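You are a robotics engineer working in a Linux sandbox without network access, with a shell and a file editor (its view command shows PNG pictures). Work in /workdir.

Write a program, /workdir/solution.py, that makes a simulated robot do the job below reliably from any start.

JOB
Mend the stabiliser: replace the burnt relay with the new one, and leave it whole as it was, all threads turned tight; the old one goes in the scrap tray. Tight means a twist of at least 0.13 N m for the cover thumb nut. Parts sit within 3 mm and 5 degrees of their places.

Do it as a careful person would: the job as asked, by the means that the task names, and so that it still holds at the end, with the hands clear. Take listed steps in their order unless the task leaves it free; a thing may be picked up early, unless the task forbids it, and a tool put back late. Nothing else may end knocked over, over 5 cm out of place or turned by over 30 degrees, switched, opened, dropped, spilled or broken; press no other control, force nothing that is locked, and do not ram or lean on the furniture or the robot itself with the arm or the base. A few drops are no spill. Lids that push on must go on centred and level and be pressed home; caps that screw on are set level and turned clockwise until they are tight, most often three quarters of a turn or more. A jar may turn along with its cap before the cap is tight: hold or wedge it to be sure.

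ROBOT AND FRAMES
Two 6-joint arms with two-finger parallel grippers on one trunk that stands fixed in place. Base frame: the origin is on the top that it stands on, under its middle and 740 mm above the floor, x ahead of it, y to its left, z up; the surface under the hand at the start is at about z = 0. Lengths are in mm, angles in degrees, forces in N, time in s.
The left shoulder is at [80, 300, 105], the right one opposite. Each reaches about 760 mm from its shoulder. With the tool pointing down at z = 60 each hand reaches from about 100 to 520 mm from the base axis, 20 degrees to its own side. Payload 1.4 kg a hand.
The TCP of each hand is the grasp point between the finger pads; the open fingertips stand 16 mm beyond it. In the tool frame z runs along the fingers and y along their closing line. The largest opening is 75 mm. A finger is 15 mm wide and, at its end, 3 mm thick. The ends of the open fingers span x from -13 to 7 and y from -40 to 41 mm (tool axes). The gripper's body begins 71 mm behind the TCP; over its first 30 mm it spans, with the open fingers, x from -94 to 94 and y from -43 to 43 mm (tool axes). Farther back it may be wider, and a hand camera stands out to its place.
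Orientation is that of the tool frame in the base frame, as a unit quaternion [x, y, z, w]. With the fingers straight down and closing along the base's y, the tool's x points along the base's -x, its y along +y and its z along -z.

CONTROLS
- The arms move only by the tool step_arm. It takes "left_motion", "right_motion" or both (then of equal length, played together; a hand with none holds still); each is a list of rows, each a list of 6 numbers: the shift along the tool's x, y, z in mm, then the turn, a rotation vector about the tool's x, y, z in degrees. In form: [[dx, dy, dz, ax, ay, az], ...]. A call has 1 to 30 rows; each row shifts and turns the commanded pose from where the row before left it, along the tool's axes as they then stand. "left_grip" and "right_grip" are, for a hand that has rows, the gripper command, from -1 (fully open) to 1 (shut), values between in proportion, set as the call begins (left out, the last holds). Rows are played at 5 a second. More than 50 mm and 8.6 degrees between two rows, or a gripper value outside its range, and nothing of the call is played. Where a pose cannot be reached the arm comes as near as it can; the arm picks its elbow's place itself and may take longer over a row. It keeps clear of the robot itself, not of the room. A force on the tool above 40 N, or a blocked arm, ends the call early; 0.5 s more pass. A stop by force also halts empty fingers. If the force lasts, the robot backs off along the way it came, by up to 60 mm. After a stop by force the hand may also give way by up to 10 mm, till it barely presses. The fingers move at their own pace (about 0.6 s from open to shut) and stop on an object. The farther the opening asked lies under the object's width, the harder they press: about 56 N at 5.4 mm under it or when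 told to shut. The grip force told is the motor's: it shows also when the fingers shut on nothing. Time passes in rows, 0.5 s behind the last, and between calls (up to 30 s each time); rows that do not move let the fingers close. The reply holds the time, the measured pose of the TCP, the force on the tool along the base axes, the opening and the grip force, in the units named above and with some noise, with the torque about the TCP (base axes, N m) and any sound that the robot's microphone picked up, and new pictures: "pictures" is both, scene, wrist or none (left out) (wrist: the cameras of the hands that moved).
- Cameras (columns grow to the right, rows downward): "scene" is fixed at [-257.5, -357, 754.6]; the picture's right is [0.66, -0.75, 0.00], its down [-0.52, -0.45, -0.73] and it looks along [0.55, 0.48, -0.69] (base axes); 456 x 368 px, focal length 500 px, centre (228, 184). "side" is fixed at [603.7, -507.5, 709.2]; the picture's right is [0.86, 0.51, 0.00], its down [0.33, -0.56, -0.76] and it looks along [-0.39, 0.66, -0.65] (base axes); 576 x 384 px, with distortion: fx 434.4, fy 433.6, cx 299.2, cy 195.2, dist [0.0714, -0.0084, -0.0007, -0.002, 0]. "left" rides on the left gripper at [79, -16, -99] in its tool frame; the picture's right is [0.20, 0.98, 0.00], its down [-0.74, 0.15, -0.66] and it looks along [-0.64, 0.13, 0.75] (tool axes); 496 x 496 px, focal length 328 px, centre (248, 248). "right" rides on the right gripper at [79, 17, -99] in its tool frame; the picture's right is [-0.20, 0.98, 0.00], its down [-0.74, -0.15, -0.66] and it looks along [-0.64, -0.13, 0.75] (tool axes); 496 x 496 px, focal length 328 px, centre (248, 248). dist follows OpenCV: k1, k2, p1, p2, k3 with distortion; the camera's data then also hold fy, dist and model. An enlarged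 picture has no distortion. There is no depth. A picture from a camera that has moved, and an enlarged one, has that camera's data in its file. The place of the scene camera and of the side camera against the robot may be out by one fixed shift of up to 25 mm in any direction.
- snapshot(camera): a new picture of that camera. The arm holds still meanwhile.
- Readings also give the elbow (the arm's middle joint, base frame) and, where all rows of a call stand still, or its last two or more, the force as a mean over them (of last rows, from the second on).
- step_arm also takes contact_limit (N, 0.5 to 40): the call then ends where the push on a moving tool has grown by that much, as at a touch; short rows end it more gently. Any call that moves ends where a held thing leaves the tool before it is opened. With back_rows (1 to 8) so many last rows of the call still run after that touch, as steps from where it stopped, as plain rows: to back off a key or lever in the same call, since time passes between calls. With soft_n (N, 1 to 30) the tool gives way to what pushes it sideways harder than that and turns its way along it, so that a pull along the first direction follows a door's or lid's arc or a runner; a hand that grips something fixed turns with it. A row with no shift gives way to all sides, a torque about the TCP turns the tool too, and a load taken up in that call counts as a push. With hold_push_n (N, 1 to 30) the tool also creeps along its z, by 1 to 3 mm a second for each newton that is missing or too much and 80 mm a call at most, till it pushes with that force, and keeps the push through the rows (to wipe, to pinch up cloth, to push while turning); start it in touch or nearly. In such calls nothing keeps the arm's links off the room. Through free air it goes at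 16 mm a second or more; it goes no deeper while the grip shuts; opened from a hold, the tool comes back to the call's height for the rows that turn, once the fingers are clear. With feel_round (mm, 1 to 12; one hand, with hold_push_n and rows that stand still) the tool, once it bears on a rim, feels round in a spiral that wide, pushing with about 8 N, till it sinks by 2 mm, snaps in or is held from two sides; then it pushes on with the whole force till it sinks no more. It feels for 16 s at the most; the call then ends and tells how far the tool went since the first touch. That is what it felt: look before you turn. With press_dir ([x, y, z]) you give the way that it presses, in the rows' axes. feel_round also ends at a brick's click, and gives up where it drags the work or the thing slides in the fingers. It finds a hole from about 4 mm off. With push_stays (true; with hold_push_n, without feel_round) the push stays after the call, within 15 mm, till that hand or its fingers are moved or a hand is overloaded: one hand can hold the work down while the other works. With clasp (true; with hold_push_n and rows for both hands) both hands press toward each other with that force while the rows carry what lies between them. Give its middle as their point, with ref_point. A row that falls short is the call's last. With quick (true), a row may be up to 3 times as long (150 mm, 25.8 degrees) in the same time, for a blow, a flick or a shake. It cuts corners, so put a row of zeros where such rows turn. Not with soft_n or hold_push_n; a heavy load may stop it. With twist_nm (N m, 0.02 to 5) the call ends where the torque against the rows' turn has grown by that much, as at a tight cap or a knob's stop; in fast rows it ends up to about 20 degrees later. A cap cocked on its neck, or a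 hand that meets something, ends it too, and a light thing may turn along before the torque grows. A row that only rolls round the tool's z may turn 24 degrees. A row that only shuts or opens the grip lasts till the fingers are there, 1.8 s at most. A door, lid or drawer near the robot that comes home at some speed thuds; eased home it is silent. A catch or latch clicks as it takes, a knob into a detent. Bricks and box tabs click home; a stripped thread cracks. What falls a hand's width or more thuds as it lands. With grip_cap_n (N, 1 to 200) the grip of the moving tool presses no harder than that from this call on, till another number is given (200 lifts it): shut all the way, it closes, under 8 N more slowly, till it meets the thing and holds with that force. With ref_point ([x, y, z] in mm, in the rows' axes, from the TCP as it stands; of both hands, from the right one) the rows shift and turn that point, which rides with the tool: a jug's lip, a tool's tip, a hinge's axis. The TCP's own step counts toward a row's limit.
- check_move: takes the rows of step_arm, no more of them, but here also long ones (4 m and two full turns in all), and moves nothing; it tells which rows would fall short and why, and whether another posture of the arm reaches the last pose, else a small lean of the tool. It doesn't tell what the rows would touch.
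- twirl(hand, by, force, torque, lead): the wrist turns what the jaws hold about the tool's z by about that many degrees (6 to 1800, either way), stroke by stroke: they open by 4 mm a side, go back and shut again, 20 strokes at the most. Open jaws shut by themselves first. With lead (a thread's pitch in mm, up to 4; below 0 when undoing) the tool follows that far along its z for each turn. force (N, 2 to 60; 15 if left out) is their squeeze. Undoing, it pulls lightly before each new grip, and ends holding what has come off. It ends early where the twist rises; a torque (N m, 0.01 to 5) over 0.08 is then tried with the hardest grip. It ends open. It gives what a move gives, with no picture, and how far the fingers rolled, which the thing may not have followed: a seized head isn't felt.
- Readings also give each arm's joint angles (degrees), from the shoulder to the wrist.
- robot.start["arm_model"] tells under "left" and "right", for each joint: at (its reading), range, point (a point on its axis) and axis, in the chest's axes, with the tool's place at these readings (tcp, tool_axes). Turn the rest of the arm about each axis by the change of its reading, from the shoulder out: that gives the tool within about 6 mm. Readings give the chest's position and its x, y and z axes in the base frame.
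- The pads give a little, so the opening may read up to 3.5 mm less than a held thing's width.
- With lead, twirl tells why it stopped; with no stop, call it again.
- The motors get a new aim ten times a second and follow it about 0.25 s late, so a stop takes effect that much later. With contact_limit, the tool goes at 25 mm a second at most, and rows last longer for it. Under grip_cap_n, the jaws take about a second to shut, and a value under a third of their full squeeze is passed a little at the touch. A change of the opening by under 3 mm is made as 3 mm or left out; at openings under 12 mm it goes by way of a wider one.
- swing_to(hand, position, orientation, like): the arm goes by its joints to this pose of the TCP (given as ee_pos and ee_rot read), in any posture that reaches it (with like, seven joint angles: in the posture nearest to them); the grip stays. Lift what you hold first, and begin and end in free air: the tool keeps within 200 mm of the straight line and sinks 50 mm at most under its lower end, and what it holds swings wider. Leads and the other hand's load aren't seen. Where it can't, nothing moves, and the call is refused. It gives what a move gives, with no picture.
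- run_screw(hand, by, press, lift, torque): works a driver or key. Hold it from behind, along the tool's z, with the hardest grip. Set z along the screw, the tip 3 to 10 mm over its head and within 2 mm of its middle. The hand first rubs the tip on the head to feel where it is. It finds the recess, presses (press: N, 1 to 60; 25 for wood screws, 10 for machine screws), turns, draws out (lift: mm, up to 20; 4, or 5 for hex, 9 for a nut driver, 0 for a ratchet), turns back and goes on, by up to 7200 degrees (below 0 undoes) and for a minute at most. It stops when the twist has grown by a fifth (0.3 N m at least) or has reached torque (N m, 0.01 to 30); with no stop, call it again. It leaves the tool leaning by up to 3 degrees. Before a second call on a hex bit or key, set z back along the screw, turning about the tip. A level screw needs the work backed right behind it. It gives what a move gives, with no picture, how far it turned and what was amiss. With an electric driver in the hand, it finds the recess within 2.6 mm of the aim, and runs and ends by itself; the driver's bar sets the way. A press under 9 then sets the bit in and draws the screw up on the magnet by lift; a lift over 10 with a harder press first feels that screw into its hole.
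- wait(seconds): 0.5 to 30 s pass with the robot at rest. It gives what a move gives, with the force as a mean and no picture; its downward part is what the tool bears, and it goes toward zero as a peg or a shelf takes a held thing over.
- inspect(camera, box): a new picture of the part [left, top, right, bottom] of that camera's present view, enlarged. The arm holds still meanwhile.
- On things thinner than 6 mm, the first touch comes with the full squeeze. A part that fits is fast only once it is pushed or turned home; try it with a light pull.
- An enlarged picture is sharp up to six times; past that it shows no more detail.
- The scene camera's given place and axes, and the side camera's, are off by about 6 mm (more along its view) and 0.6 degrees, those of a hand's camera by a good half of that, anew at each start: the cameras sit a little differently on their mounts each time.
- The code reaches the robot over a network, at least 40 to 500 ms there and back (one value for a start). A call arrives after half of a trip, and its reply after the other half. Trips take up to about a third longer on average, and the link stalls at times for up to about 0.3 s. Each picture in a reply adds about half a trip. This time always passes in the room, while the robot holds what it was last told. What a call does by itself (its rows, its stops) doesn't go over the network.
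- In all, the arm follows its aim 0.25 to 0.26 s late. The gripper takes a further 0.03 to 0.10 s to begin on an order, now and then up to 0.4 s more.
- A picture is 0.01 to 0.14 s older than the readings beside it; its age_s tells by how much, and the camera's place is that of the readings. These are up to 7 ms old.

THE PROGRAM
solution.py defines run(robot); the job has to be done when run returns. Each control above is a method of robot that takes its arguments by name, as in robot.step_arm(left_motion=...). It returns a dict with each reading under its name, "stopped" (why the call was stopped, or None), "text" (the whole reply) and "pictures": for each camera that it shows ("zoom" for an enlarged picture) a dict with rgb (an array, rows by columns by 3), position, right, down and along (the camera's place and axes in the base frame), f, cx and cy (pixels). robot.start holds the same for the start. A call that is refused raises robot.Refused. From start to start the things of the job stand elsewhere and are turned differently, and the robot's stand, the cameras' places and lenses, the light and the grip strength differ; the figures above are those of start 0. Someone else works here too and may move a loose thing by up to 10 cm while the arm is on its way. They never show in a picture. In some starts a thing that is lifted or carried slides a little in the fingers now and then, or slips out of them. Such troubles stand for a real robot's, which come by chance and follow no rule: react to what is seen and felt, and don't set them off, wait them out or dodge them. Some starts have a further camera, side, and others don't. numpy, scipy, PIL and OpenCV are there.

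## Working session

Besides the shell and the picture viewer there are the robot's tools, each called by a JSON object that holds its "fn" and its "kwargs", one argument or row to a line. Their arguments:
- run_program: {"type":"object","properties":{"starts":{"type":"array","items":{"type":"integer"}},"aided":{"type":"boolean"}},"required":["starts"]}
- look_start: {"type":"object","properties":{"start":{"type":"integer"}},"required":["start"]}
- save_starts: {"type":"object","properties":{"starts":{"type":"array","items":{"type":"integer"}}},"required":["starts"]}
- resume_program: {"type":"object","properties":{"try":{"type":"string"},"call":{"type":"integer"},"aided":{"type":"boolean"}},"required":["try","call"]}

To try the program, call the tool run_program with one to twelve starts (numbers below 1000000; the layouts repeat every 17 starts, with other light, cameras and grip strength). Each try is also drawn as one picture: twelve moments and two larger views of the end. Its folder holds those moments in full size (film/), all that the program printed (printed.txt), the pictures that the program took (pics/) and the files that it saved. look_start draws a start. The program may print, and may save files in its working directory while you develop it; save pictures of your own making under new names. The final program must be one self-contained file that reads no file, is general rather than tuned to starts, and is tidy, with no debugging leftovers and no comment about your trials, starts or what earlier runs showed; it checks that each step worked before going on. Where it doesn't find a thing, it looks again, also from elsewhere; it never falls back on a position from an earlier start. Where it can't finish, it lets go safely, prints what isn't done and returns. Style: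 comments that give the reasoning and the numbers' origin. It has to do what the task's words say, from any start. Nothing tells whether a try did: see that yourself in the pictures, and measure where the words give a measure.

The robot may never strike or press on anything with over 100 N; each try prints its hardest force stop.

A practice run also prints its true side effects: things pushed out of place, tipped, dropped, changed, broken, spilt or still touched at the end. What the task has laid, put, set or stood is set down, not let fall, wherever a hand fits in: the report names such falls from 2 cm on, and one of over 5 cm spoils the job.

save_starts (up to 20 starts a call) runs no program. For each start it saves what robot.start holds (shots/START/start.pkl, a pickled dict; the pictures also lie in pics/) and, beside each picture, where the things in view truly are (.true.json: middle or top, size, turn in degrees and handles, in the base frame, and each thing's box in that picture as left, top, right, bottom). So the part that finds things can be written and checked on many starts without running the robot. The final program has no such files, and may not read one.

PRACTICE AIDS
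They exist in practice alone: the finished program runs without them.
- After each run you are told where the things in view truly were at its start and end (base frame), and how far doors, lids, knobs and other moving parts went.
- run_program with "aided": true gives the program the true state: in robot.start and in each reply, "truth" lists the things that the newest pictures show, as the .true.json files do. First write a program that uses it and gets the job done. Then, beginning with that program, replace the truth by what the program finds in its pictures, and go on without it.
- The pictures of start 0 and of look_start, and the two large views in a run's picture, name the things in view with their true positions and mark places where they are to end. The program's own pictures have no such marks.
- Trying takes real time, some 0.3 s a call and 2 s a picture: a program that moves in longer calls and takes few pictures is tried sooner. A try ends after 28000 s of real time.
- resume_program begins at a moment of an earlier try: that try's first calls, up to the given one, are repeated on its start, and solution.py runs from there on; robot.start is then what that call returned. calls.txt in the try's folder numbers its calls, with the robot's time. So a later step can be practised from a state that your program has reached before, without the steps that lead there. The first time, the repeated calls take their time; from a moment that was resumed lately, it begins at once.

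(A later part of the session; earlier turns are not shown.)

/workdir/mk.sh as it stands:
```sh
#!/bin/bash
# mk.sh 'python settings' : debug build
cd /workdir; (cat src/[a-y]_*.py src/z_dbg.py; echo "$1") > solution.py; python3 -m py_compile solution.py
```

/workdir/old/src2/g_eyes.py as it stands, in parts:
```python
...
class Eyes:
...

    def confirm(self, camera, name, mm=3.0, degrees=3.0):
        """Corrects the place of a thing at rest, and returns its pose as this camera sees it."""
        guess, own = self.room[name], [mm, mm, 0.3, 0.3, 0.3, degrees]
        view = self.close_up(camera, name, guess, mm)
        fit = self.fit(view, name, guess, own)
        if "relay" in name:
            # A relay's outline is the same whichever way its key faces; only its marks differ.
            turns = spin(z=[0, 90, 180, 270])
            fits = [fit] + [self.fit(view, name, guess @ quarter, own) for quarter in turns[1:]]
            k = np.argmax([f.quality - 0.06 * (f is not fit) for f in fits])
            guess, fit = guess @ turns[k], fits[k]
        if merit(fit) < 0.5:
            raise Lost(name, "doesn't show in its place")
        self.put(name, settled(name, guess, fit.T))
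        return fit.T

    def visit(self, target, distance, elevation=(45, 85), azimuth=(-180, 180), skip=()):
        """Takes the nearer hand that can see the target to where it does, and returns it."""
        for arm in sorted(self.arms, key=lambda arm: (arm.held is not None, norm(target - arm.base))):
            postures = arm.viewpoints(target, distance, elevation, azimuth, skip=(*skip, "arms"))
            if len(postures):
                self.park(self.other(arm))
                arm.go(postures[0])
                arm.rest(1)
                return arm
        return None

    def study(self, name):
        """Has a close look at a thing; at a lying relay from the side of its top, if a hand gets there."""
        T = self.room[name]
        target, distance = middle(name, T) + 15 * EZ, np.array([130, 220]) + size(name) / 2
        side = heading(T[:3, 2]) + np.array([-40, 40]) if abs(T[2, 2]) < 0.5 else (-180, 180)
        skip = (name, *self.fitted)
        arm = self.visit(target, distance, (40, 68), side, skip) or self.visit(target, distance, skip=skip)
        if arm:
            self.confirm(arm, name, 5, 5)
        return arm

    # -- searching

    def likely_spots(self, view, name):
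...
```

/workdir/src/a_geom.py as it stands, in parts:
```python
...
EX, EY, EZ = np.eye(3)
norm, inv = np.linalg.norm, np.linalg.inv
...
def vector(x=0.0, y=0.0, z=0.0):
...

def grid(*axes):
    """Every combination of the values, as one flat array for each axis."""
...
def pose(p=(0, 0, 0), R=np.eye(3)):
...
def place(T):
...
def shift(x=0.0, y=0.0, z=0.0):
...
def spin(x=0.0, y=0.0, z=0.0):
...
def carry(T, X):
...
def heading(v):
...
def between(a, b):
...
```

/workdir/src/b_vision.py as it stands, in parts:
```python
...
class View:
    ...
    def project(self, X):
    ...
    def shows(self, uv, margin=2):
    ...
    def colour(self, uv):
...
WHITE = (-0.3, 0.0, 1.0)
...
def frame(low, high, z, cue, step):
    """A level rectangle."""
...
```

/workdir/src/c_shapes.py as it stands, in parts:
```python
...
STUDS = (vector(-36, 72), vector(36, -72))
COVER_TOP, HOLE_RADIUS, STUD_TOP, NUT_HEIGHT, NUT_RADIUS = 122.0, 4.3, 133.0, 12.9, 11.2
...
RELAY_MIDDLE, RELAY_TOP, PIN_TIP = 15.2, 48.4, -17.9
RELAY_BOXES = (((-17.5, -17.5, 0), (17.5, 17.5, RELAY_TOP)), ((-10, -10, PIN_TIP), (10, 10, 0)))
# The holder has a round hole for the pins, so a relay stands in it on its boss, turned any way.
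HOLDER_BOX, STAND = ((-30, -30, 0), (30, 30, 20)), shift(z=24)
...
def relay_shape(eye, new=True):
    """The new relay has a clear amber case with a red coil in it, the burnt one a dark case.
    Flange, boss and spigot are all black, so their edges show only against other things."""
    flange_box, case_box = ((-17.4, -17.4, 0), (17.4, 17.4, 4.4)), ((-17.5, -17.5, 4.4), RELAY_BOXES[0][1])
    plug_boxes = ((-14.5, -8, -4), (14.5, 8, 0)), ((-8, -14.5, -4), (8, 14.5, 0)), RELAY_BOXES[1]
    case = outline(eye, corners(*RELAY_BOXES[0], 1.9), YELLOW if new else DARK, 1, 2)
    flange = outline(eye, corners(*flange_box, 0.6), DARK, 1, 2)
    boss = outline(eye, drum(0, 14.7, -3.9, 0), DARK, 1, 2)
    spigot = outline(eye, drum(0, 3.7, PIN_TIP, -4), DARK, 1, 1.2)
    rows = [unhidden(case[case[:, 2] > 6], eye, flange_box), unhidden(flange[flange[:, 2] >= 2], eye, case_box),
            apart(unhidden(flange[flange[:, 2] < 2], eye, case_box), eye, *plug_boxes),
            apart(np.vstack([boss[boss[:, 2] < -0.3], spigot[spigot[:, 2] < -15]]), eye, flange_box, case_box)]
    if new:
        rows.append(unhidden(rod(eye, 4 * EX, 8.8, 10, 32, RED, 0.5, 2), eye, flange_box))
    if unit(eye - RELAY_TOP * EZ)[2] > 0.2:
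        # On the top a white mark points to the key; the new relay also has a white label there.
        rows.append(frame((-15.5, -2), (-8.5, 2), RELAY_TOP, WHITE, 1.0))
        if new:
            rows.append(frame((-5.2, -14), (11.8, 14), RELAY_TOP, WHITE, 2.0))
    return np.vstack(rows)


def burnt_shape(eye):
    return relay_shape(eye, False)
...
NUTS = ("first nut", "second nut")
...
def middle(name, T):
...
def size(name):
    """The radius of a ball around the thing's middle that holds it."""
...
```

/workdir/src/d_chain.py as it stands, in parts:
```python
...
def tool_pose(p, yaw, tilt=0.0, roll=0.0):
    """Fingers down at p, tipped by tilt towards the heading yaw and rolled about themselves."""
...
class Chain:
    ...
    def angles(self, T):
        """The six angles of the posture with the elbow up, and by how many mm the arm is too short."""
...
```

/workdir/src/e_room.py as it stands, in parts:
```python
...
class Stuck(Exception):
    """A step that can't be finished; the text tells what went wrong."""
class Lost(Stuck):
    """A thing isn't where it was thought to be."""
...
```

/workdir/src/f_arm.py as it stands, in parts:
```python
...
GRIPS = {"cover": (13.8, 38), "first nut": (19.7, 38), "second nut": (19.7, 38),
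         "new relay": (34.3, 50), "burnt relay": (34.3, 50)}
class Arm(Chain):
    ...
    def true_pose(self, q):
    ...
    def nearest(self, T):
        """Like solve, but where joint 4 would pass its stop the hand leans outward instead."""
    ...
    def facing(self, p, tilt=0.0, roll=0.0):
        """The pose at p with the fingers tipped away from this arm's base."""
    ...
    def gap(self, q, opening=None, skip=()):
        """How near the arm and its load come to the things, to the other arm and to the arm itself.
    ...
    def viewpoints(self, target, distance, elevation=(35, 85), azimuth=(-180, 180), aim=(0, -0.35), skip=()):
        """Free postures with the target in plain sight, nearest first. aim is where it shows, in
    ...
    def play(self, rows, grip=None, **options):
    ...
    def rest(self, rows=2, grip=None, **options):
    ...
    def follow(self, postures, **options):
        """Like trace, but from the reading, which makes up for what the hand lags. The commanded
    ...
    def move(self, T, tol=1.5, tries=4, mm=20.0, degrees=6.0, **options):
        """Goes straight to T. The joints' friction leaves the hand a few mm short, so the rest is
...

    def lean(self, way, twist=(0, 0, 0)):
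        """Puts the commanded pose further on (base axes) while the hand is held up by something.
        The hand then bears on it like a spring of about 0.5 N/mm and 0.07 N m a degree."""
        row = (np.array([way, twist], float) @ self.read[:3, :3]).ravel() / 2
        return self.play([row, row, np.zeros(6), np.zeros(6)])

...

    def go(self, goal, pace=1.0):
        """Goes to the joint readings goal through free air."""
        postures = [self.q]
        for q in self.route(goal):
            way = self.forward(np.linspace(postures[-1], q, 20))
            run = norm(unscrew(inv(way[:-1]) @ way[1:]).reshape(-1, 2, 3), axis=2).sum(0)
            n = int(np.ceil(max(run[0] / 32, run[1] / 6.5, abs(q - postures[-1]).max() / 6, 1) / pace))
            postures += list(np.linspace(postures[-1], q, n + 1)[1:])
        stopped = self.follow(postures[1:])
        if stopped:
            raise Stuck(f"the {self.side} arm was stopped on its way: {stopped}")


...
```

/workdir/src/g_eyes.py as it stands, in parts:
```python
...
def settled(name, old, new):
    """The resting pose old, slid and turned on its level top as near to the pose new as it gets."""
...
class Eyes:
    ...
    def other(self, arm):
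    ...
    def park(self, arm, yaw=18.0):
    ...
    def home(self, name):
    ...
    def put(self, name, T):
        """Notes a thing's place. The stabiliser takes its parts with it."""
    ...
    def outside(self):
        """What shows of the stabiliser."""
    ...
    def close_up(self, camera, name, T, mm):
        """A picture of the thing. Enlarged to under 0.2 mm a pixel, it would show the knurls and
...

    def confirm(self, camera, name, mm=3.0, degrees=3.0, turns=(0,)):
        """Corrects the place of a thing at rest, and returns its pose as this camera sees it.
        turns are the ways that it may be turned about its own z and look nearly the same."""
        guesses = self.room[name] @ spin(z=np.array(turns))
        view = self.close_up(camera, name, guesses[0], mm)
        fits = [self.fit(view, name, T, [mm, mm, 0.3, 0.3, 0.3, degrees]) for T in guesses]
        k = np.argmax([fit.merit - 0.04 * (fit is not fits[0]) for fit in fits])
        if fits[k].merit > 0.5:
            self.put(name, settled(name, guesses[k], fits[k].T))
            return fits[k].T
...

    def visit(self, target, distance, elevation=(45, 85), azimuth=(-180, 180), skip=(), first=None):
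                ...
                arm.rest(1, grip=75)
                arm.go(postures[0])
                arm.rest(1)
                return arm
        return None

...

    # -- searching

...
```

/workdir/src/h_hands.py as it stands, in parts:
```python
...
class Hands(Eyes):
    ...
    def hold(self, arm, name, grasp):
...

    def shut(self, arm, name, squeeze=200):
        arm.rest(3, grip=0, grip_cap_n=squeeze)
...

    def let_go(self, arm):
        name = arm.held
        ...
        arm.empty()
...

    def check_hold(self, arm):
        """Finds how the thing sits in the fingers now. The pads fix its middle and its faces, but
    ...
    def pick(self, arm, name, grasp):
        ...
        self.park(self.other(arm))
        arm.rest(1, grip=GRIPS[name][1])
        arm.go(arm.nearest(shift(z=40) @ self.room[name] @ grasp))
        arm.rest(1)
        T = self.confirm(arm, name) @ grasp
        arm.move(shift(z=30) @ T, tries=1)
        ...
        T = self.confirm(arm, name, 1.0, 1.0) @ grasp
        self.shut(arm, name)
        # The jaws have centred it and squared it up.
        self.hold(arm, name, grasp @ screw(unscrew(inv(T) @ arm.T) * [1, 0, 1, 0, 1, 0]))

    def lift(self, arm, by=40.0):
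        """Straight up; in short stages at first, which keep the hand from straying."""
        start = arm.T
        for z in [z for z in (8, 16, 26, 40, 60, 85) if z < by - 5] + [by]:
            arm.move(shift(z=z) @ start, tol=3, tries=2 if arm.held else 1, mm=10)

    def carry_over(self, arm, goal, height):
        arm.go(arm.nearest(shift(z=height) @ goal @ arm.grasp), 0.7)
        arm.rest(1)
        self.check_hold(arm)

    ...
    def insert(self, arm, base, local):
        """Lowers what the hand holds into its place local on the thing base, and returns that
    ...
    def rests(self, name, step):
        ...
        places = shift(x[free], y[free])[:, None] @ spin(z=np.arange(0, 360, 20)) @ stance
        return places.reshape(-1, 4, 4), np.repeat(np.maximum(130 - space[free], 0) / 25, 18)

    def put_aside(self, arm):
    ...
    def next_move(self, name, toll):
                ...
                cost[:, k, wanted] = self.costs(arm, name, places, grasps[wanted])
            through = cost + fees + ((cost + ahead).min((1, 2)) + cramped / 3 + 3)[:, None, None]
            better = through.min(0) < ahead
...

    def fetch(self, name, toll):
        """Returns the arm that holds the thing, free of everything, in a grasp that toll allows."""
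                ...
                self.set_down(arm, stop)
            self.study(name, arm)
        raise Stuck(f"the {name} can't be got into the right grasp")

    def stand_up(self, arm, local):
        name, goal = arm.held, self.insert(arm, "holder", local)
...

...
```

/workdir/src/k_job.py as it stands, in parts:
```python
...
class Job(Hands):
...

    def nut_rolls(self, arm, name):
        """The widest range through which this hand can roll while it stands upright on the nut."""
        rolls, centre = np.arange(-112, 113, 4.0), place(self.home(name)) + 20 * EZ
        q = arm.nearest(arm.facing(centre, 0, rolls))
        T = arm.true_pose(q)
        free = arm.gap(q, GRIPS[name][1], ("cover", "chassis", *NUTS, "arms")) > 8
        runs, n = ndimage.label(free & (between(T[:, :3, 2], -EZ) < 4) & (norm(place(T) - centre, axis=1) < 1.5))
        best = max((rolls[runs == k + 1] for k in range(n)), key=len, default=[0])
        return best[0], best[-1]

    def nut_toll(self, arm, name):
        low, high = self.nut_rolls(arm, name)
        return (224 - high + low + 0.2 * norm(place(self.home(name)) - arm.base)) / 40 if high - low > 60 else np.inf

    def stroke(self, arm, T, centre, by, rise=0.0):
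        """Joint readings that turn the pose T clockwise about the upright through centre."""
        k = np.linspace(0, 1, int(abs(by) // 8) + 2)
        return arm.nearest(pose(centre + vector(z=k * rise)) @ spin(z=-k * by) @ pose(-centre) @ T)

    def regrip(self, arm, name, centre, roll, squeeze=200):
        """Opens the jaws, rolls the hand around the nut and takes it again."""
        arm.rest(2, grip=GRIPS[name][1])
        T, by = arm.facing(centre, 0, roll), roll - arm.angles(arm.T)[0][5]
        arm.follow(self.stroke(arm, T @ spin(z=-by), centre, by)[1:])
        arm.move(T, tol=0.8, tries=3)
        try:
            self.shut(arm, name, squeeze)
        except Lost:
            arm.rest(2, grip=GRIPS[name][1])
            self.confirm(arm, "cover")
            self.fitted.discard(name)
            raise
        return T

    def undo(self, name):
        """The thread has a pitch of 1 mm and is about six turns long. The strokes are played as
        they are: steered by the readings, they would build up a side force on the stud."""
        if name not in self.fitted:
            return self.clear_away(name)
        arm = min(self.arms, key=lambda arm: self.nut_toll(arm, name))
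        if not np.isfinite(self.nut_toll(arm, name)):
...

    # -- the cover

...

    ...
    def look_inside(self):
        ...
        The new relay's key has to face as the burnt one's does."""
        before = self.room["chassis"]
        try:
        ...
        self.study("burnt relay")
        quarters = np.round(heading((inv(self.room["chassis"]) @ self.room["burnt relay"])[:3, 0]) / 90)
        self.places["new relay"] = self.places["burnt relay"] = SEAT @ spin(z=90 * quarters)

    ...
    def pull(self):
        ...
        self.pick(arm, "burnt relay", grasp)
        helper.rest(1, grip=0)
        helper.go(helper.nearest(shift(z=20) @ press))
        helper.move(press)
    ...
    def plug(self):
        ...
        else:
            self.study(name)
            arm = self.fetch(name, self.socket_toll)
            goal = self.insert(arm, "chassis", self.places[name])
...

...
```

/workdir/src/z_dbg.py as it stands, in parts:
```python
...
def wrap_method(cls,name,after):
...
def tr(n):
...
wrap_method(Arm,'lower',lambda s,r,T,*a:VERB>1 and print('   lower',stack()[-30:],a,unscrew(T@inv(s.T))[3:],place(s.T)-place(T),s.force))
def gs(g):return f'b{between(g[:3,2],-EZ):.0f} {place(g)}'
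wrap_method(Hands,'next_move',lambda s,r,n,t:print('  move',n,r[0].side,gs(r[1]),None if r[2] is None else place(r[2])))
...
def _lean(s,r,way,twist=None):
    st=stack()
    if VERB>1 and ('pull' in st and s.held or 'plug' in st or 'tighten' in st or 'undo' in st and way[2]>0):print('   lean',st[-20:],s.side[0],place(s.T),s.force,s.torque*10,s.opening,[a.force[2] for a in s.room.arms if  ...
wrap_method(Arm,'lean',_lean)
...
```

```bash
cd /workdir && cat > ed.py <<'E'
def sub(f,a,b):
    f='/workdir/src/'+f;s=open(f).read(); assert s.count(a)==1,(f,s.count(a),a); open(f,'w').write(s.replace(a,b))
def between_(f,a,b,new):
    f='/workdir/src/'+f;s=open(f).read(); i=s.index(a);j=s.index(b,i); open(f,'w').write(s[:i]+new+s[j:])
E
python3 - <<'E'
from ed import *
between_('k_job.py','    def nut_rolls','    # -- the cover','''    def nut_rolls(self, arm, name):
        """The widest range through which this hand can roll while it stands upright on the nut."""
        rolls, centre = np.arange(-116, 117, 4.0), place(self.home(name)) + 20 * EZ
        q = arm.nearest(arm.facing(centre, 0, rolls))
        T = arm.true_pose(q)
        free = (arm.gap(q, GRIPS[name][1], ("cover", "chassis", *NUTS, "arms")) > 8) & (abs(q[:, 5]) < arm.high[5] - 5)
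        runs, n = ndimage.label(free & (between(T[:, :3, 2], -EZ) < 4) & (norm(place(T) - centre, axis=1) < 1.5))
        best = max((rolls[runs == k + 1] for k in range(n)), key=len, default=[0])
        return best[0], best[-1]

    def nut_toll(self, arm, name):
        low, high = self.nut_rolls(arm, name)
        return (224 - high + low + 0.2 * norm(place(self.home(name)) - arm.base)) / 40 if high - low > 60 else np.inf

    def stroke(self, arm, name, centre, start, end, squeeze=200, **options):
        """Takes the nut anew with the hand rolled to start, and turns it to end. While the nut
        is held the hand isn't steered by its readings, which would bend the stud's way."""
        arm.roll(start, GRIPS[name][1])
        arm.move(arm.facing(centre, 0, start), tol=1.2, tries=2)
        stopped = arm.roll(end, 0, grip_cap_n=squeeze, **options)
        if abs(arm.opening - GRIPS[name][0]) > 3:
            arm.rest(2, grip=GRIPS[name][1])
            self.confirm(arm, "cover")
            self.fitted.discard(name)
            raise Lost(name, "isn't on its stud")
        return stopped

    def undo(self, name):
        """The thread has a pitch of 1 mm and is about six turns long."""
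        if name not in self.fitted:
            return self.clear_away(name)
        arm = min(self.arms, key=lambda arm: self.nut_toll(arm, name))
        if not np.isfinite(self.nut_toll(arm, name)):
            raise Stuck(f"no hand can turn the {name}")
        low, high = self.nut_rolls(arm, name)
        roll, centre = np.clip(0, low, high), place(self.home(name)) + 20 * EZ
        self.park(self.other(arm))
        arm.go(arm.nearest(arm.facing(centre + 28 * EZ, 0, roll)), grip=GRIPS[name][1])
        for height in (22, 0):
            centre = carry(self.confirm(arm, "cover", 2, 1), STUDS[NUTS.index(name)] + (COVER_TOP + 20) * EZ)
            arm.move(arm.facing(centre + height * EZ, 0, roll), tries=2)
        for turns in np.arange(0, 9, (high - low) / 360):
            self.stroke(arm, name, centre + min(turns, 6) * EZ, high, low)
            if turns > 4.5:
                # A nut that is still on its thread holds the hand back from a pull of 14 mm.
                before = arm.T
                arm.lean(14 * EZ)
                if arm.T[2, 3] > before[2, 3] + 4:
                    self.fitted.discard(name)
                    self.hold(arm, name, tool_pose(20 * EZ, 0))
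                    self.lift(arm, 16)
                    return self.put_aside(arm)
                arm.lean(-14 * EZ)
        raise Stuck(f"the {name} doesn't come off")

    def clear_away(self, name):
        """Sets a thing on the table if it has fallen on something else."""
        if middle(name, self.room[name])[2] > size(name) + 10:
            self.put_aside(self.fetch(name, lambda arm, grasps: np.zeros(len(grasps))))

    def screw_on(self, name):
        if name in self.fitted:
            self.undo(name)
        arm = self.fetch(name, lambda arm, grasps: np.full(len(grasps), self.nut_toll(arm, name)))
        low, high = self.nut_rolls(arm, name)
        seat = pose(STUDS[NUTS.index(name)] + COVER_TOP * EZ)
        held = arm.facing(place(self.home(name)), 0, np.clip(-40, low, high)) @ inv(arm.grasp)
        goal = self.insert(arm, "cover", seat @ spin(z=heading((inv(self.room["cover"]) @ held)[:3, 0])))
        self.fitted.add(name)
        self.let_go(arm)
        centre, turns, friction = place(goal) + 20 * EZ, 0.0, []
        while True:
            if turns > 9:
                raise Stuck(f"the {name} doesn't take its thread")
            # A grip of 30 N slips at 0.1 to 0.3 N m, which spares the thread if the stop comes late.
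            stopped = self.stroke(arm, name, centre + max(4 - turns, 0) * EZ, low, high, 30, twist_nm=0.12)
            turns += max(arm.rolled() - low, 60) / 360
            if not stopped:
                friction.append(arm.torque[2])
            elif turns > 3 and self.tighten(arm, name, centre, np.clip(-60, low, high), np.median(friction)):
                break
        arm.rest(2, grip=GRIPS[name][1])
        self.lift(arm, 30)
        seat = self.confirm(arm, "cover") @ seat
        fit = self.fit(self.close_up(arm, name, seat, 3), name, seat, [0.5, 0.5, 3, 1, 1, 0])
        if fit.merit > 0.5 and fit.T[2, 3] > seat[2, 3] + 2:
            raise Stuck(f"the {name} is tight before it is down")

    def tighten(self, arm, name, centre, roll, friction):
        """Twists by 0.21 N m more than the free nut took, which is 1.6 times what is asked. The
        steps get so short that the wrist's spring can't overshoot that by much."""
        self.stroke(arm, name, centre, roll, roll)
        for _ in range(25):
            missing = friction + 0.21 - arm.torque[2]
            if missing < 0:
                return True
            arm.lean((0, 0, 0), -np.clip(1 + missing / 0.07, 0, 4) * EZ)
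        return False

''')
sub('f_arm.py','''    def lean(self, way''','''    def rolled(self):
        return self.angles(self.T)[0][5]

    def roll(self, to, grip, **options):
        """Gives the jaws time to do as told, and then rolls the hand about its own axis, which
        a row may do by 24 degrees."""
        by = to - self.rolled()
        n = int(abs(by) // 23) + 1
        return self.play([np.zeros(6)] * 2 + [np.r_[np.zeros(5), by / n]] * n, grip, **options)

    def lean(self, way''')
sub('f_arm.py','''    def go(self, goal, pace=1.0):
        """Goes to the joint readings goal through free air."""
        postures = [self.q]
''','''    def go(self, goal, pace=1.0, grip=None):
        """Goes to the joint readings goal through free air, and comes to rest there."""
        if grip is not None and abs(grip - self.opening) > 3:
            self.rest(1, grip)
        postures = [self.q]
''')
sub('f_arm.py','stopped = self.follow(postures[1:])','stopped = self.follow(postures[1:] + [goal] * 2)')
between_('g_eyes.py','    def confirm(','    # -- searching','''    def confirm(self, camera, name, mm=3.0, degrees=3.0):
        """Corrects the place of a thing at rest, and returns its pose as this camera sees it."""
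        guess = self.room[name]
        fit = self.fit(self.close_up(camera, name, guess, mm), name, guess, [mm, mm, 0.3, 0.3, 0.3, degrees])
        if fit.merit > 0.45:
            self.put(name, settled(name, guess, fit.T))
            return fit.T
        if fit.count < 30:
            return guess
        raise Lost(name, "doesn't show in its place")

    def visit(self, target, distance, elevation=(45, 85), azimuth=(-180, 180), skip=(), first=None):
        """Takes an empty hand to where it sees the target, the nearer one if it can, and returns it."""
        for arm in sorted(self.arms, key=lambda arm: (arm is not first, norm(target - arm.base))):
            postures = arm.viewpoints(target, distance, elevation, azimuth, skip=(*skip, "arms"))
            if len(postures) and not arm.held:
                if not self.other(arm).held:
                    self.park(self.other(arm))
                arm.go(postures[0], grip=75)
                return arm
        return None

    def study(self, name, first=None, azimuth=(-180, 180)):
        """Has a close look at a thing, and returns the camera that it was had with."""
        target, distance = middle(name, self.room[name]) + 15 * EZ, np.array([130, 220]) + size(name) / 2
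        skip = ("chassis", *self.fitted) if name == self.outside() else (name,)
        camera = self.visit(target, distance, azimuth=azimuth, skip=skip, first=first) or self.cameras[0]
        self.confirm(camera, name, 5, 5)
        return camera

    def read_key(self, name, first=None):
        """A relay's outline is the same whichever way its key faces. Only the white marks on its
        top tell, which are bluer than amber, brown or black."""
        x, y = grid(np.arange(-15.5, 16), np.arange(-15.5, 16))
        white = np.any([(x > low[0]) & (y > low[1]) & (x < high[0]) & (y < high[1]) for low, high in MARKS[name]], 0)
        for azimuth in (-180, 180), (-180, 0), (0, 180):
            camera = self.study(name, first, azimuth)
            view, guesses = self.close_up(camera, name, self.room[name], 0), self.room[name] @ spin(z=[0, 90, 180, 270])
            uv = view.project(carry(guesses, vector(x, y, RELAY_TOP)))
            match = np.array([np.corrcoef(blue, white)[0, 1] for blue in view.colour(uv)[..., 2]])
            if view.shows(uv).all() and match.max() > np.sort(match)[-2] + 0.15:
                self.put(name, guesses[match.argmax()])
                return
        raise Stuck(f"the key of the {name} can't be made out")

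''')
between_('c_shapes.py','        # On the top a white mark','    return np.vstack(rows)\n\n\ndef burnt','''        rows += [frame(*mark, RELAY_TOP, WHITE, 2.0) for mark in MARKS["new relay" if new else "burnt relay"]]
''')
sub('c_shapes.py','# The holder has a round hole','''# On a relay's top a white mark points to the key; the new one also has a white label there.
MARKS = {"burnt relay": [((-15.5, -2), (-8.5, 2))], "new relay": [((-15.5, -2), (-8.5, 2)), ((-5.2, -14), (11.8, 14))]}
# The holder has a round hole''')
sub('g_eyes.py','''                arm.go(postures[0])
                arm.rest(1)
                visited''','''                arm.go(postures[0])
                visited''')
sub('h_hands.py','''        arm.rest(1, grip=GRIPS[name][1])
        arm.go(arm.nearest(shift(z=40) @ self.room[name] @ grasp))
        arm.rest(1)
''','''        arm.go(arm.nearest(shift(z=40) @ self.room[name] @ grasp), grip=GRIPS[name][1])
''')
sub('h_hands.py','''        arm.rest(1)
        self.check_hold(arm)''','''        self.check_hold(arm)''')
between_('h_hands.py','    def shut(','    def let_go','')
sub('h_hands.py','''        self.shut(arm, name)
''','''        arm.rest(3, grip=0, grip_cap_n=200)
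        if abs(arm.opening - GRIPS[name][0]) > 3:
            raise Lost(name, f"isn't between the jaws, which read {arm.opening:.0f} mm")
''')
between_('h_hands.py','    def lift(','    def carry_over','''    def lift(self, arm, by=40.0):
        """Straight up. With a load it goes in stages, each of which steers it back over its place."""
        start = arm.T
        for z in [z for z in (8, 16, 26, 40, 60, 90) if z < by - 5 and arm.held] + [by]:
            arm.move(shift(z=z) @ start, tries=1, mm=10)

''')
sub('h_hands.py','''            self.study(name, arm)
        raise''','''            self.examine(name, arm)
        raise''')
sub('h_hands.py','''    def stand_up(self''','''    def examine(self, name, first=None):
        if name == "new relay" and self.room[name][2, 2] > 0.9:
            self.read_key(name, first)
        else:
            self.study(name, first)

    def stand_up(self''')
sub('h_hands.py','''        return places.reshape(-1, 4, 4), np.repeat(np.maximum(130 - space[free], 0) / 25, 18)''','''        return places.reshape(-1, 4, 4), np.repeat(np.maximum(size(name) / 2 + 75 - space[free], 0) / 25, 18)''')
sub('h_hands.py','''            through = cost + fees + ((cost + ahead).min((1, 2)) + cramped / 3 + 3)[:, None, None]''','''            way = norm(place(places) - place(self.room[name]), axis=1)
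            through = cost + fees + ((cost + ahead).min((1, 2)) + cramped / 2 + way / 150 + 3)[:, None, None]''')
sub('k_job.py','''            self.study(name)
            arm = self.fetch(name, self.socket_toll)''','''            self.examine(name)
            arm = self.fetch(name, self.socket_toll)''')
between_('k_job.py','        before = self.room["chassis"]','        quarters =','''        camera, guesses = self.study("chassis"), self.room["chassis"] @ spin(z=np.array([0, 180]))
        view = self.close_up(camera, "chassis", guesses[0], 3)
        same, turned = (self.fit(view, "chassis", T, [2, 2, 0, 0, 0, 1]).merit for T in guesses)
        if turned > same + 0.04:
            self.places.update({name: spin(z=180) @ self.places[name] for name in ("cover", *NUTS)})
            self.put("chassis", guesses[1])
        self.read_key("burnt relay")
''')
sub('k_job.py','''        helper.rest(1, grip=0)
        helper.go(helper.nearest(shift(z=20) @ press))''','''        helper.go(helper.nearest(shift(z=20) @ press), grip=0)''')
sub('z_dbg.py',"def gs(g)","""_cc=np.corrcoef
def _c(a,b):
    r=_cc(a,b);print(f'   key {r[0,1]:.2f}',end='');return r
np.corrcoef=_c
wrap_method(Eyes,'read_key',lambda s,r,n,*a:print(' ->',n,round(float(heading(s.room[n][:3,0]))),tr(n)))
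wrap_method(Job,'tighten',lambda s,r,a,n,c,roll,fr:print('  tight',r,round(fr,2),a.torque[2],a.opening,round(a.rolled()-roll)))
wrap_method(Job,'stroke',lambda s,r,a,n,c,*x,**k:VERB>1 and print('   stroke',x,place(a.T)-c,a.force,a.torque[2],a.opening,round(a.rolled()),[t['centre'][2] for k,t in TRUTH.items() if 'nut' in k][:0]))
def gs(g)""")
sub('z_dbg.py'," or 'tighten' in st or 'undo' in st and way[2]>0","")
E
./mk.sh ''
```

```text
(no output)
```

{"fn": "run_program", "kwargs": {
  "starts": [1,2,6],
  "aided": true
}}

```text
start 1: the program ran to its end; ended at 639 s after 437 calls; force stops 0; side effects: none; picture: runs/032_start1/film.png
truly, at the start (base frame, mm): stabiliser cover middle [203.0, 60.0, 99.0], turned -90.0 degrees; new relay middle [7.0, 127.0, 18.0], turned -131.0 degrees; cover thumb nut middle [239.0, -12.0, 129.0], turned -90.0 degrees; cover thumb nut middle [167.0, 132.0, 129.0], turned -90.0 degrees; scrap top [188.0, -170.0, 4.0], turned -90.0 degrees; scrap tray middle [188.0, -170.0, 13.0], turned -90.0 degrees; relay holder middle [173.0, 260.0, 10.0], turned -90.0 degrees; leaflet middle [470.0, -48.0, 133.0], turned -104.0 degrees; voltage stabiliser middle [203.0, 60.0, 67.0], turned -90.0 degrees
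truly, at the end (base frame, mm): stabiliser cover middle [448.0, 500.0, 53.0], turned 0.0 degrees; new relay middle [7.0, 127.0, 18.0], turned -131.0 degrees; cover thumb nut middle [450.0, -399.0, 7.0], turned -78.0 degrees; cover thumb nut middle [350.0, 249.0, 7.0], turned 12.0 degrees; burnt relay middle [188.0, -168.0, 22.0], turned 75.0 degrees; scrap top [190.0, -170.0, 4.0], turned -90.0 degrees; relay holder middle [173.0, 260.0, 10.0], turned -90.0 degrees; scrap tray middle [190.0, -170.0, 13.0], turned -90.0 degrees; voltage stabiliser middle [203.0, 60.0, 67.0], turned -90.0 degrees; leaflet middle [470.0, -48.0, 133.0], turned -104.0 degrees
6 [-0. -0. -0. -0. -0. -0.]
   [86] scrap/set_down/carry_over/check_hold burnt relay 0.95 66 [-0. -0. -0. -0. -0. -0.]
   lower scrap/set_down (-5, 4, 3) [-0.1  0.9  0. ] [ 2.6  1.  -2. ] [-1.9 -2.2  6.7]
  set down [ 208.5 -174.3   21.6] 60
   [87] scrap/check_tray/confirm tray 0.77 115 [ 1.1 -1.8 -2.1  0.1  0.1 -0.1]
== 8 plug the new relay in call 350 t 522.0 real 598
   [88] plug/examine/study/confirm new relay 0.49 154 [-0.8  0.2  0.  -0.1 -0.  -0.2]
  move new relay left b50 [-0.  -3.8 19.2] [175.6 263.9  24. ]
   [89] plug/fetch/pick/confirm new relay 0.42 189 [ 0.6  0.5 -2.8  0.   1.7  0.1]
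Trouble: the new relay doesn't show in its place.
   [105] identify scene new relay [184.   0.  62.] 0.33 171
   [121] identify scene new relay [200.   72.  103.4] 0.41 138
   [137] identify scene new relay [-12. 112.   0.] 0.85 105
  found new relay 555.8 [  0.2 120.7  17.5] -131 truth ([7.0, 127.0, 18.0], -131.0, 90)
   [138] recover/study/confirm new relay 0.77 184 [-0.7  0.7 -1.8 -0.2  0.7  0.1]
   [139] plug/examine/study/confirm new relay 0.75 185 [ 1.   0.3 -0.3 -0.2 -0.3 -0.1]
  move new relay left b110 [-0.  -4.7 27.3] [115.  552.6  17.5]
   [140] plug/fetch/pick/confirm new relay 0.66 171 [-2.3 -0.4  1.   0.1 -0.2  0.2]
   lower plug/fetch/pick (1.5, 6) [-0.1  0.3  0.9] [-0.8  2.  36.9] [-0.3  0.1  0.8]
Trouble: the new relay was in the fingers' way.
   [156] identify scene new relay [184.   0.  62.] 0.35 180
   [172] identify scene new relay [196.   76.  103.4] 0.44 138
   [188] identify scene new relay [-12. 112.   0.] 0.82 104
  found new relay 598.5 [  0.2 120.7  17.5] -131 truth ([7.0, 127.0, 18.0], -131.0, 90)
   [189] recover/study/confirm new relay 0.73 184 [ 0.8  0.4 -2.  -0.2  0.7 -0.1]
   [190] plug/examine/study/confirm new relay 0.77 184 [-1.1  1.2 -0.1 -0.2  0.  -0.1]
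  move new relay left b110 [-0.  -4.7 27.3] [115.  552.6  17.5]
   [191] plug/fetch/pick/confirm new relay 0.81 175 [-1.  -0.4  1.4 -0.  -0.4  0.3]
   lower plug/fetch/pick (1.5, 6) [ 0.1  0.1 -1.3] [ 5.1  0.6 52.1] [ 0.7 -0.7  0.9]
Trouble: the new relay was in the fingers' way.
NOT DONE plug the new relay in
Traceback (most recent call last):
  File "solution.py", line 1852, in plug
    arm = self.fetch(name, self.socket_toll)
  File "solution.py", line 1556, in fetch
    self.pick(arm, name, grasp)
    ~~~~~~~~~^^^^^^^^^^^^^^^^^^
  File "solution.py", line 1446, in pick
    raise Lost(name, "was in the fingers' way")
<run_path>.Lost: the new relay was in the fingers' way

start 2: the program ran to its end; ended at 1042 s after 768 calls; force stops 0; side effects: none; picture: runs/032_start2/film.png
truly, at the start (base frame, mm): stabiliser cover middle [253.0, -90.0, 99.0], turned -90.0 degrees; new relay middle [22.0, -100.0, 18.0], turned -1.0 degrees; cover thumb nut middle [289.0, -162.0, 129.0], turned -90.0 degrees; cover thumb nut middle [217.0, -18.0, 129.0], turned -90.0 degrees; scrap top [238.0, -320.0, 4.0], turned -90.0 degrees; scrap tray middle [238.0, -320.0, 13.0], turned -90.0 degrees; voltage stabiliser middle [253.0, -90.0, 67.0], turned -90.0 degrees; leaflet middle [493.0, -136.0, 133.0], turned -109.0 degrees; relay holder middle [223.0, 110.0, 10.0], turned -90.0 degrees
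truly, at the end (base frame, mm): stabiliser cover middle [253.0, -91.0, 99.0], turned -90.0 degrees; new relay middle [242.0, -136.0, 81.0], turned -90.0 degrees; cover thumb nut middle [289.0, -162.0, 128.0], turned -132.0 degrees; cover thumb nut middle [217.0, -18.0, 128.0], turned -76.0 degrees; burnt relay middle [241.0, -317.0, 22.0], turned -118.0 degrees; scrap top [238.0, -320.0, 4.0], turned -90.0 degrees; scrap tray middle [238.0, -320.0, 13.0], turned -90.0 degrees; voltage stabiliser middle [253.0, -90.0, 67.0], turned -90.0 degrees; relay holder middle [223.0, 108.0, 10.0], turned -90.0 degrees; leaflet middle [493.0, -136.0, 133.0], turned -109.0 degrees
0.  -0. ]
== 11 tighten the second nut call 670 t 881.7 real 1042
  move second nut right b0 [ 0.  0. 19.] None
   [139] screw_on/fetch/pick/confirm second nut 0.67 71 [ 0.1 -0.4 -0.7 -0.   0.1  0.2]
   lower screw_on/fetch/pick (1.5, 6) [-0.1 -0.  -0.1] [0.5 0.1 0.7] [0.2 0.1 0.9]
   [140] screw_on/fetch/pick/confirm second nut 0.67 71 [ 0.   0.2 -1.2  0.1  0.1 -0. ]
   [141] screw_on/insert/carry_over/check_hold second nut 0.83 33 [ 1.1 -0.5 -0.6  0.3  1.2  0. ]
   [142] screw_on/insert/carry_over/check_hold second nut 0.88 33 [ 0.1 -0.1  0.3  1.   3.8 -0. ]
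   [143] screw_on/insert/confirm cover 0.9 201 [ 0.2  0.3 -1.2 -0.1  0.   0.2]
   [144] screw_on/insert/check_hold second nut 0.9 33 [ 0.1 -0.1 -0.2  0.1  0.4 -0. ]
   [145] screw_on/insert/check_hold second nut 0.82 33 [-0.9  0.3  0.9  0.8  2.8 -0. ]
   [146] screw_on/insert/confirm cover 0.94 196 [ 0.7 -0.4 -0.8  0.   0.1 -0.3]
   lower screw_on/insert (8, 12, 11) [-0.6  0.6  0. ] [0.1 0.8 7.1] [ 1.1 -0.7  1.9]
   stroke (np.float64(-116.0), np.float64(116.0), 30) [-1.   3.3  0.3] [4.2 1.2 2. ] 0.09 20.9 97 []
   stroke (np.float64(-116.0), np.float64(116.0), 30) [-0.7  1.3  0.3] [2.8 2.1 2.2] 0.07 20.6 96 []
   stroke (np.float64(-116.0), np.float64(116.0), 30) [-0.3 -0.1 -0.4] [1.8 1.  2.9] 0.06 19.7 96 []
   stroke (np.float64(-116.0), np.float64(116.0), 30) [-0.5  1.5 -0.6] [3.5 1.7 2.1] 0.06 19.8 96 []
   stroke (np.float64(-116.0), np.float64(116.0), 30) [-1.   1.  -1.1] [2.9 1.8 1.8] 0.06 19.8 96 []
   stroke (np.float64(-116.0), np.float64(116.0), 30) [-1.   2.6 -0.8] [4.  1.9 1. ] 0.07 19.8 96 []
   stroke (np.float64(-116.0), np.float64(116.0), 30) [-0.6  1.  -0.9] [2.8 1.4 1.2] 0.07 19.7 96 []
   stroke (np.float64(-116.0), np.float64(116.0), 30) [-0.9  1.8 -0.4] [3.6 3.6 2.9] 0.09 19.8 97 []
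   stroke (np.float64(-116.0), np.float64(116.0), 30) [-0.8  1.8 -0.4] [3.5 2.1 2.2] 0.08 19.8 96 []
   ! 1010.1 stopped in row 10 (right hand): the torque grew by the amount asked; the commanded pose is now the measured one  screw_on/stroke/roll
   stroke (np.float64(-116.0), np.float64(116.0), 30) [-1.3  1.4 -1.2] [-3.2  0.3  0.2] -0.24 19.8 42 []
   stroke (np.float64(-60.0), np.float64(-60.0)) [-0.5 -0.2 -0.4] [2.8 1.6 1.2] -0.23 20.7 -58 []
  tight True 0.07 0.34 19.4 27
   [147] screw_on/confirm cover 0.91 209 [-0.4 -1.3 -1.3 -0.2  0.1 -0.1]
   [148] screw_on second nut 0.85 71 [ 0.5  0.5 -0.2 -0.3  0.1 -0. ]
== 12 clear the hands call 763 t 1033.5 real 1204
== END call 768 t 1042.2 real 1208

start 6: the program ran to its end; ended at 1352 s after 777 calls; force stops 0; side effects: none; picture: runs/032_start6/film.png
truly, at the start (base frame, mm): stabiliser cover middle [253.0, -90.0, 99.0], turned -90.0 degrees; new relay middle [44.0, 100.0, 18.0], turned -78.0 degrees; cover thumb nut middle [289.0, -162.0, 129.0], turned -90.0 degrees; cover thumb nut middle [217.0, -18.0, 129.0], turned -90.0 degrees; scrap top [238.0, -320.0, 4.0], turned -90.0 degrees; scrap tray middle [238.0, -320.0, 13.0], turned -90.0 degrees; voltage stabiliser middle [253.0, -90.0, 67.0], turned -90.0 degrees; relay holder middle [223.0, 110.0, 10.0], turned -90.0 degrees; leaflet middle [533.0, 7.0, 133.0], turned -85.0 degrees
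truly, at the end (base frame, mm): stabiliser cover middle [399.0, 500.0, 53.0], turned -20.0 degrees; new relay middle [44.0, 100.0, 18.0], turned -78.0 degrees; cover thumb nut middle [400.0, -251.0, 7.0], turned -59.0 degrees; cover thumb nut middle [450.0, -151.0, 7.0], turned -38.0 degrees; burnt relay middle [242.0, -136.0, 82.0], turned -91.0 degrees; scrap top [238.0, -320.0, 4.0], turned -90.0 degrees; scrap tray middle [238.0, -320.0, 13.0], turned -90.0 degrees; relay holder middle [223.0, 110.0, 10.0], turned -90.0 degrees; voltage stabiliser middle [253.0, -90.0, 67.0], turned -90.0 degrees
hing outside); the commanded pose is now the measured on  pull/bear/lean
   lean pull/_lean r [ 240.5 -133.8   97.3] [-1.4 -1.4 -4.6] [ 0.2 -0.9 -0.2] 34.3 [np.float64(12.8)]
   lean pull/_lean r [ 240.1 -133.6   97.7] [  0.3  -1.  -11.7] [ 1.7 -2.3  0.5] 34.3 [np.float64(14.8)]
   lean pull/_lean r [ 240.1 -133.9   98. ] [  1.9   2.2 -16.4] [ 1.5 -1.6  0.2] 34.3 [np.float64(15.0)]
   ! 1197.7 stopped in row 4 (left hand): the arm was blocked (hand on something outside); the commanded pose is now the measured on  pull/bear/lean
   lean pull/_lean r [ 240.4 -133.8   97.4] [-1.7 -1.7 -6.5] [ 0.7 -0.6 -0.1] 34.3 [np.float64(11.9)]
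   lean pull/_lean r [ 240.1 -133.8   97.8] [  0.6  -0.5 -12.7] [ 1.2 -0.4  0.7] 34.3 [np.float64(13.4)]
   ! 1228.0 stopped in row 4 (left hand): the arm was blocked (hand on something outside); the commanded pose is now the measured on  pull/bear/lean
   lean pull/_lean r [ 240.5 -133.8   97.5] [-1.1 -1.2 -5.6] [ 0.5 -0.6 -0.1] 34.3 [np.float64(11.4)]
   lean pull/_lean r [ 240.3 -133.9   97.8] [  1.2  -0.2 -11.1] [ 0.9 -1.2  0.6] 34.3 [np.float64(14.9)]
   lean pull/_lean r [ 239.6 -134.1   98. ] [  1.6  -0.4 -18. ] [ 1.1 -1.1  0. ] 34.3 [np.float64(13.9)]
   ! 1260.1 stopped in row 4 (left hand): the arm was blocked (hand on something outside); the commanded pose is now the measured on  pull/bear/lean
   lean pull/_lean r [ 240.2 -133.5   97.7] [-0.7 -1.6 -6. ] [ 0.7 -0.2  0. ] 34.3 [np.float64(10.4)]
   lean pull/_lean r [ 240.6 -134.2   97.9] [ -0.7  -0.1 -12. ] [ 0.7 -1.4 -0.3] 34.3 [np.float64(14.0)]
   lean pull/_lean r [ 239.8 -133.9   98.3] [  1.5  -1.4 -15.2] [ 0.9 -0.8  1. ] 34.3 [np.float64(14.1)]
   ! 1292.5 stopped in row 4 (left hand): the arm was blocked (hand on something outside); the commanded pose is now the measured on  pull/bear/lean
   lean pull/_lean r [ 240.3 -133.5   97.7] [-0.9 -1.2 -6.5] [ 0.7 -0.7  0.3] 34.3 [np.float64(11.0)]
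   lean pull/_lean r [ 240.  -133.5   97.9] [ -1.7  -2.9 -12.1] [ 2.  -1.3  0.7] 34.3 [np.float64(14.3)]
   lean pull/_lean r [ 240.6 -133.9   97.9] [  2.8   1.9 -13. ] [ 1.4 -1.6  0.1] 34.3 [np.float64(14.4)]
Trouble: the burnt relay doesn't come out.
NOT DONE pull the burnt relay
Traceback (most recent call last):
  File "solution.py", line 1896, in attempt
    raise trouble
  File "solution.py", line 1892, in attempt
    return step()
  File "solution.py", line 1818, in pull
    raise Stuck("the burnt relay doesn't come out")
<run_path>.Stuck: the burnt relay doesn't come out
```

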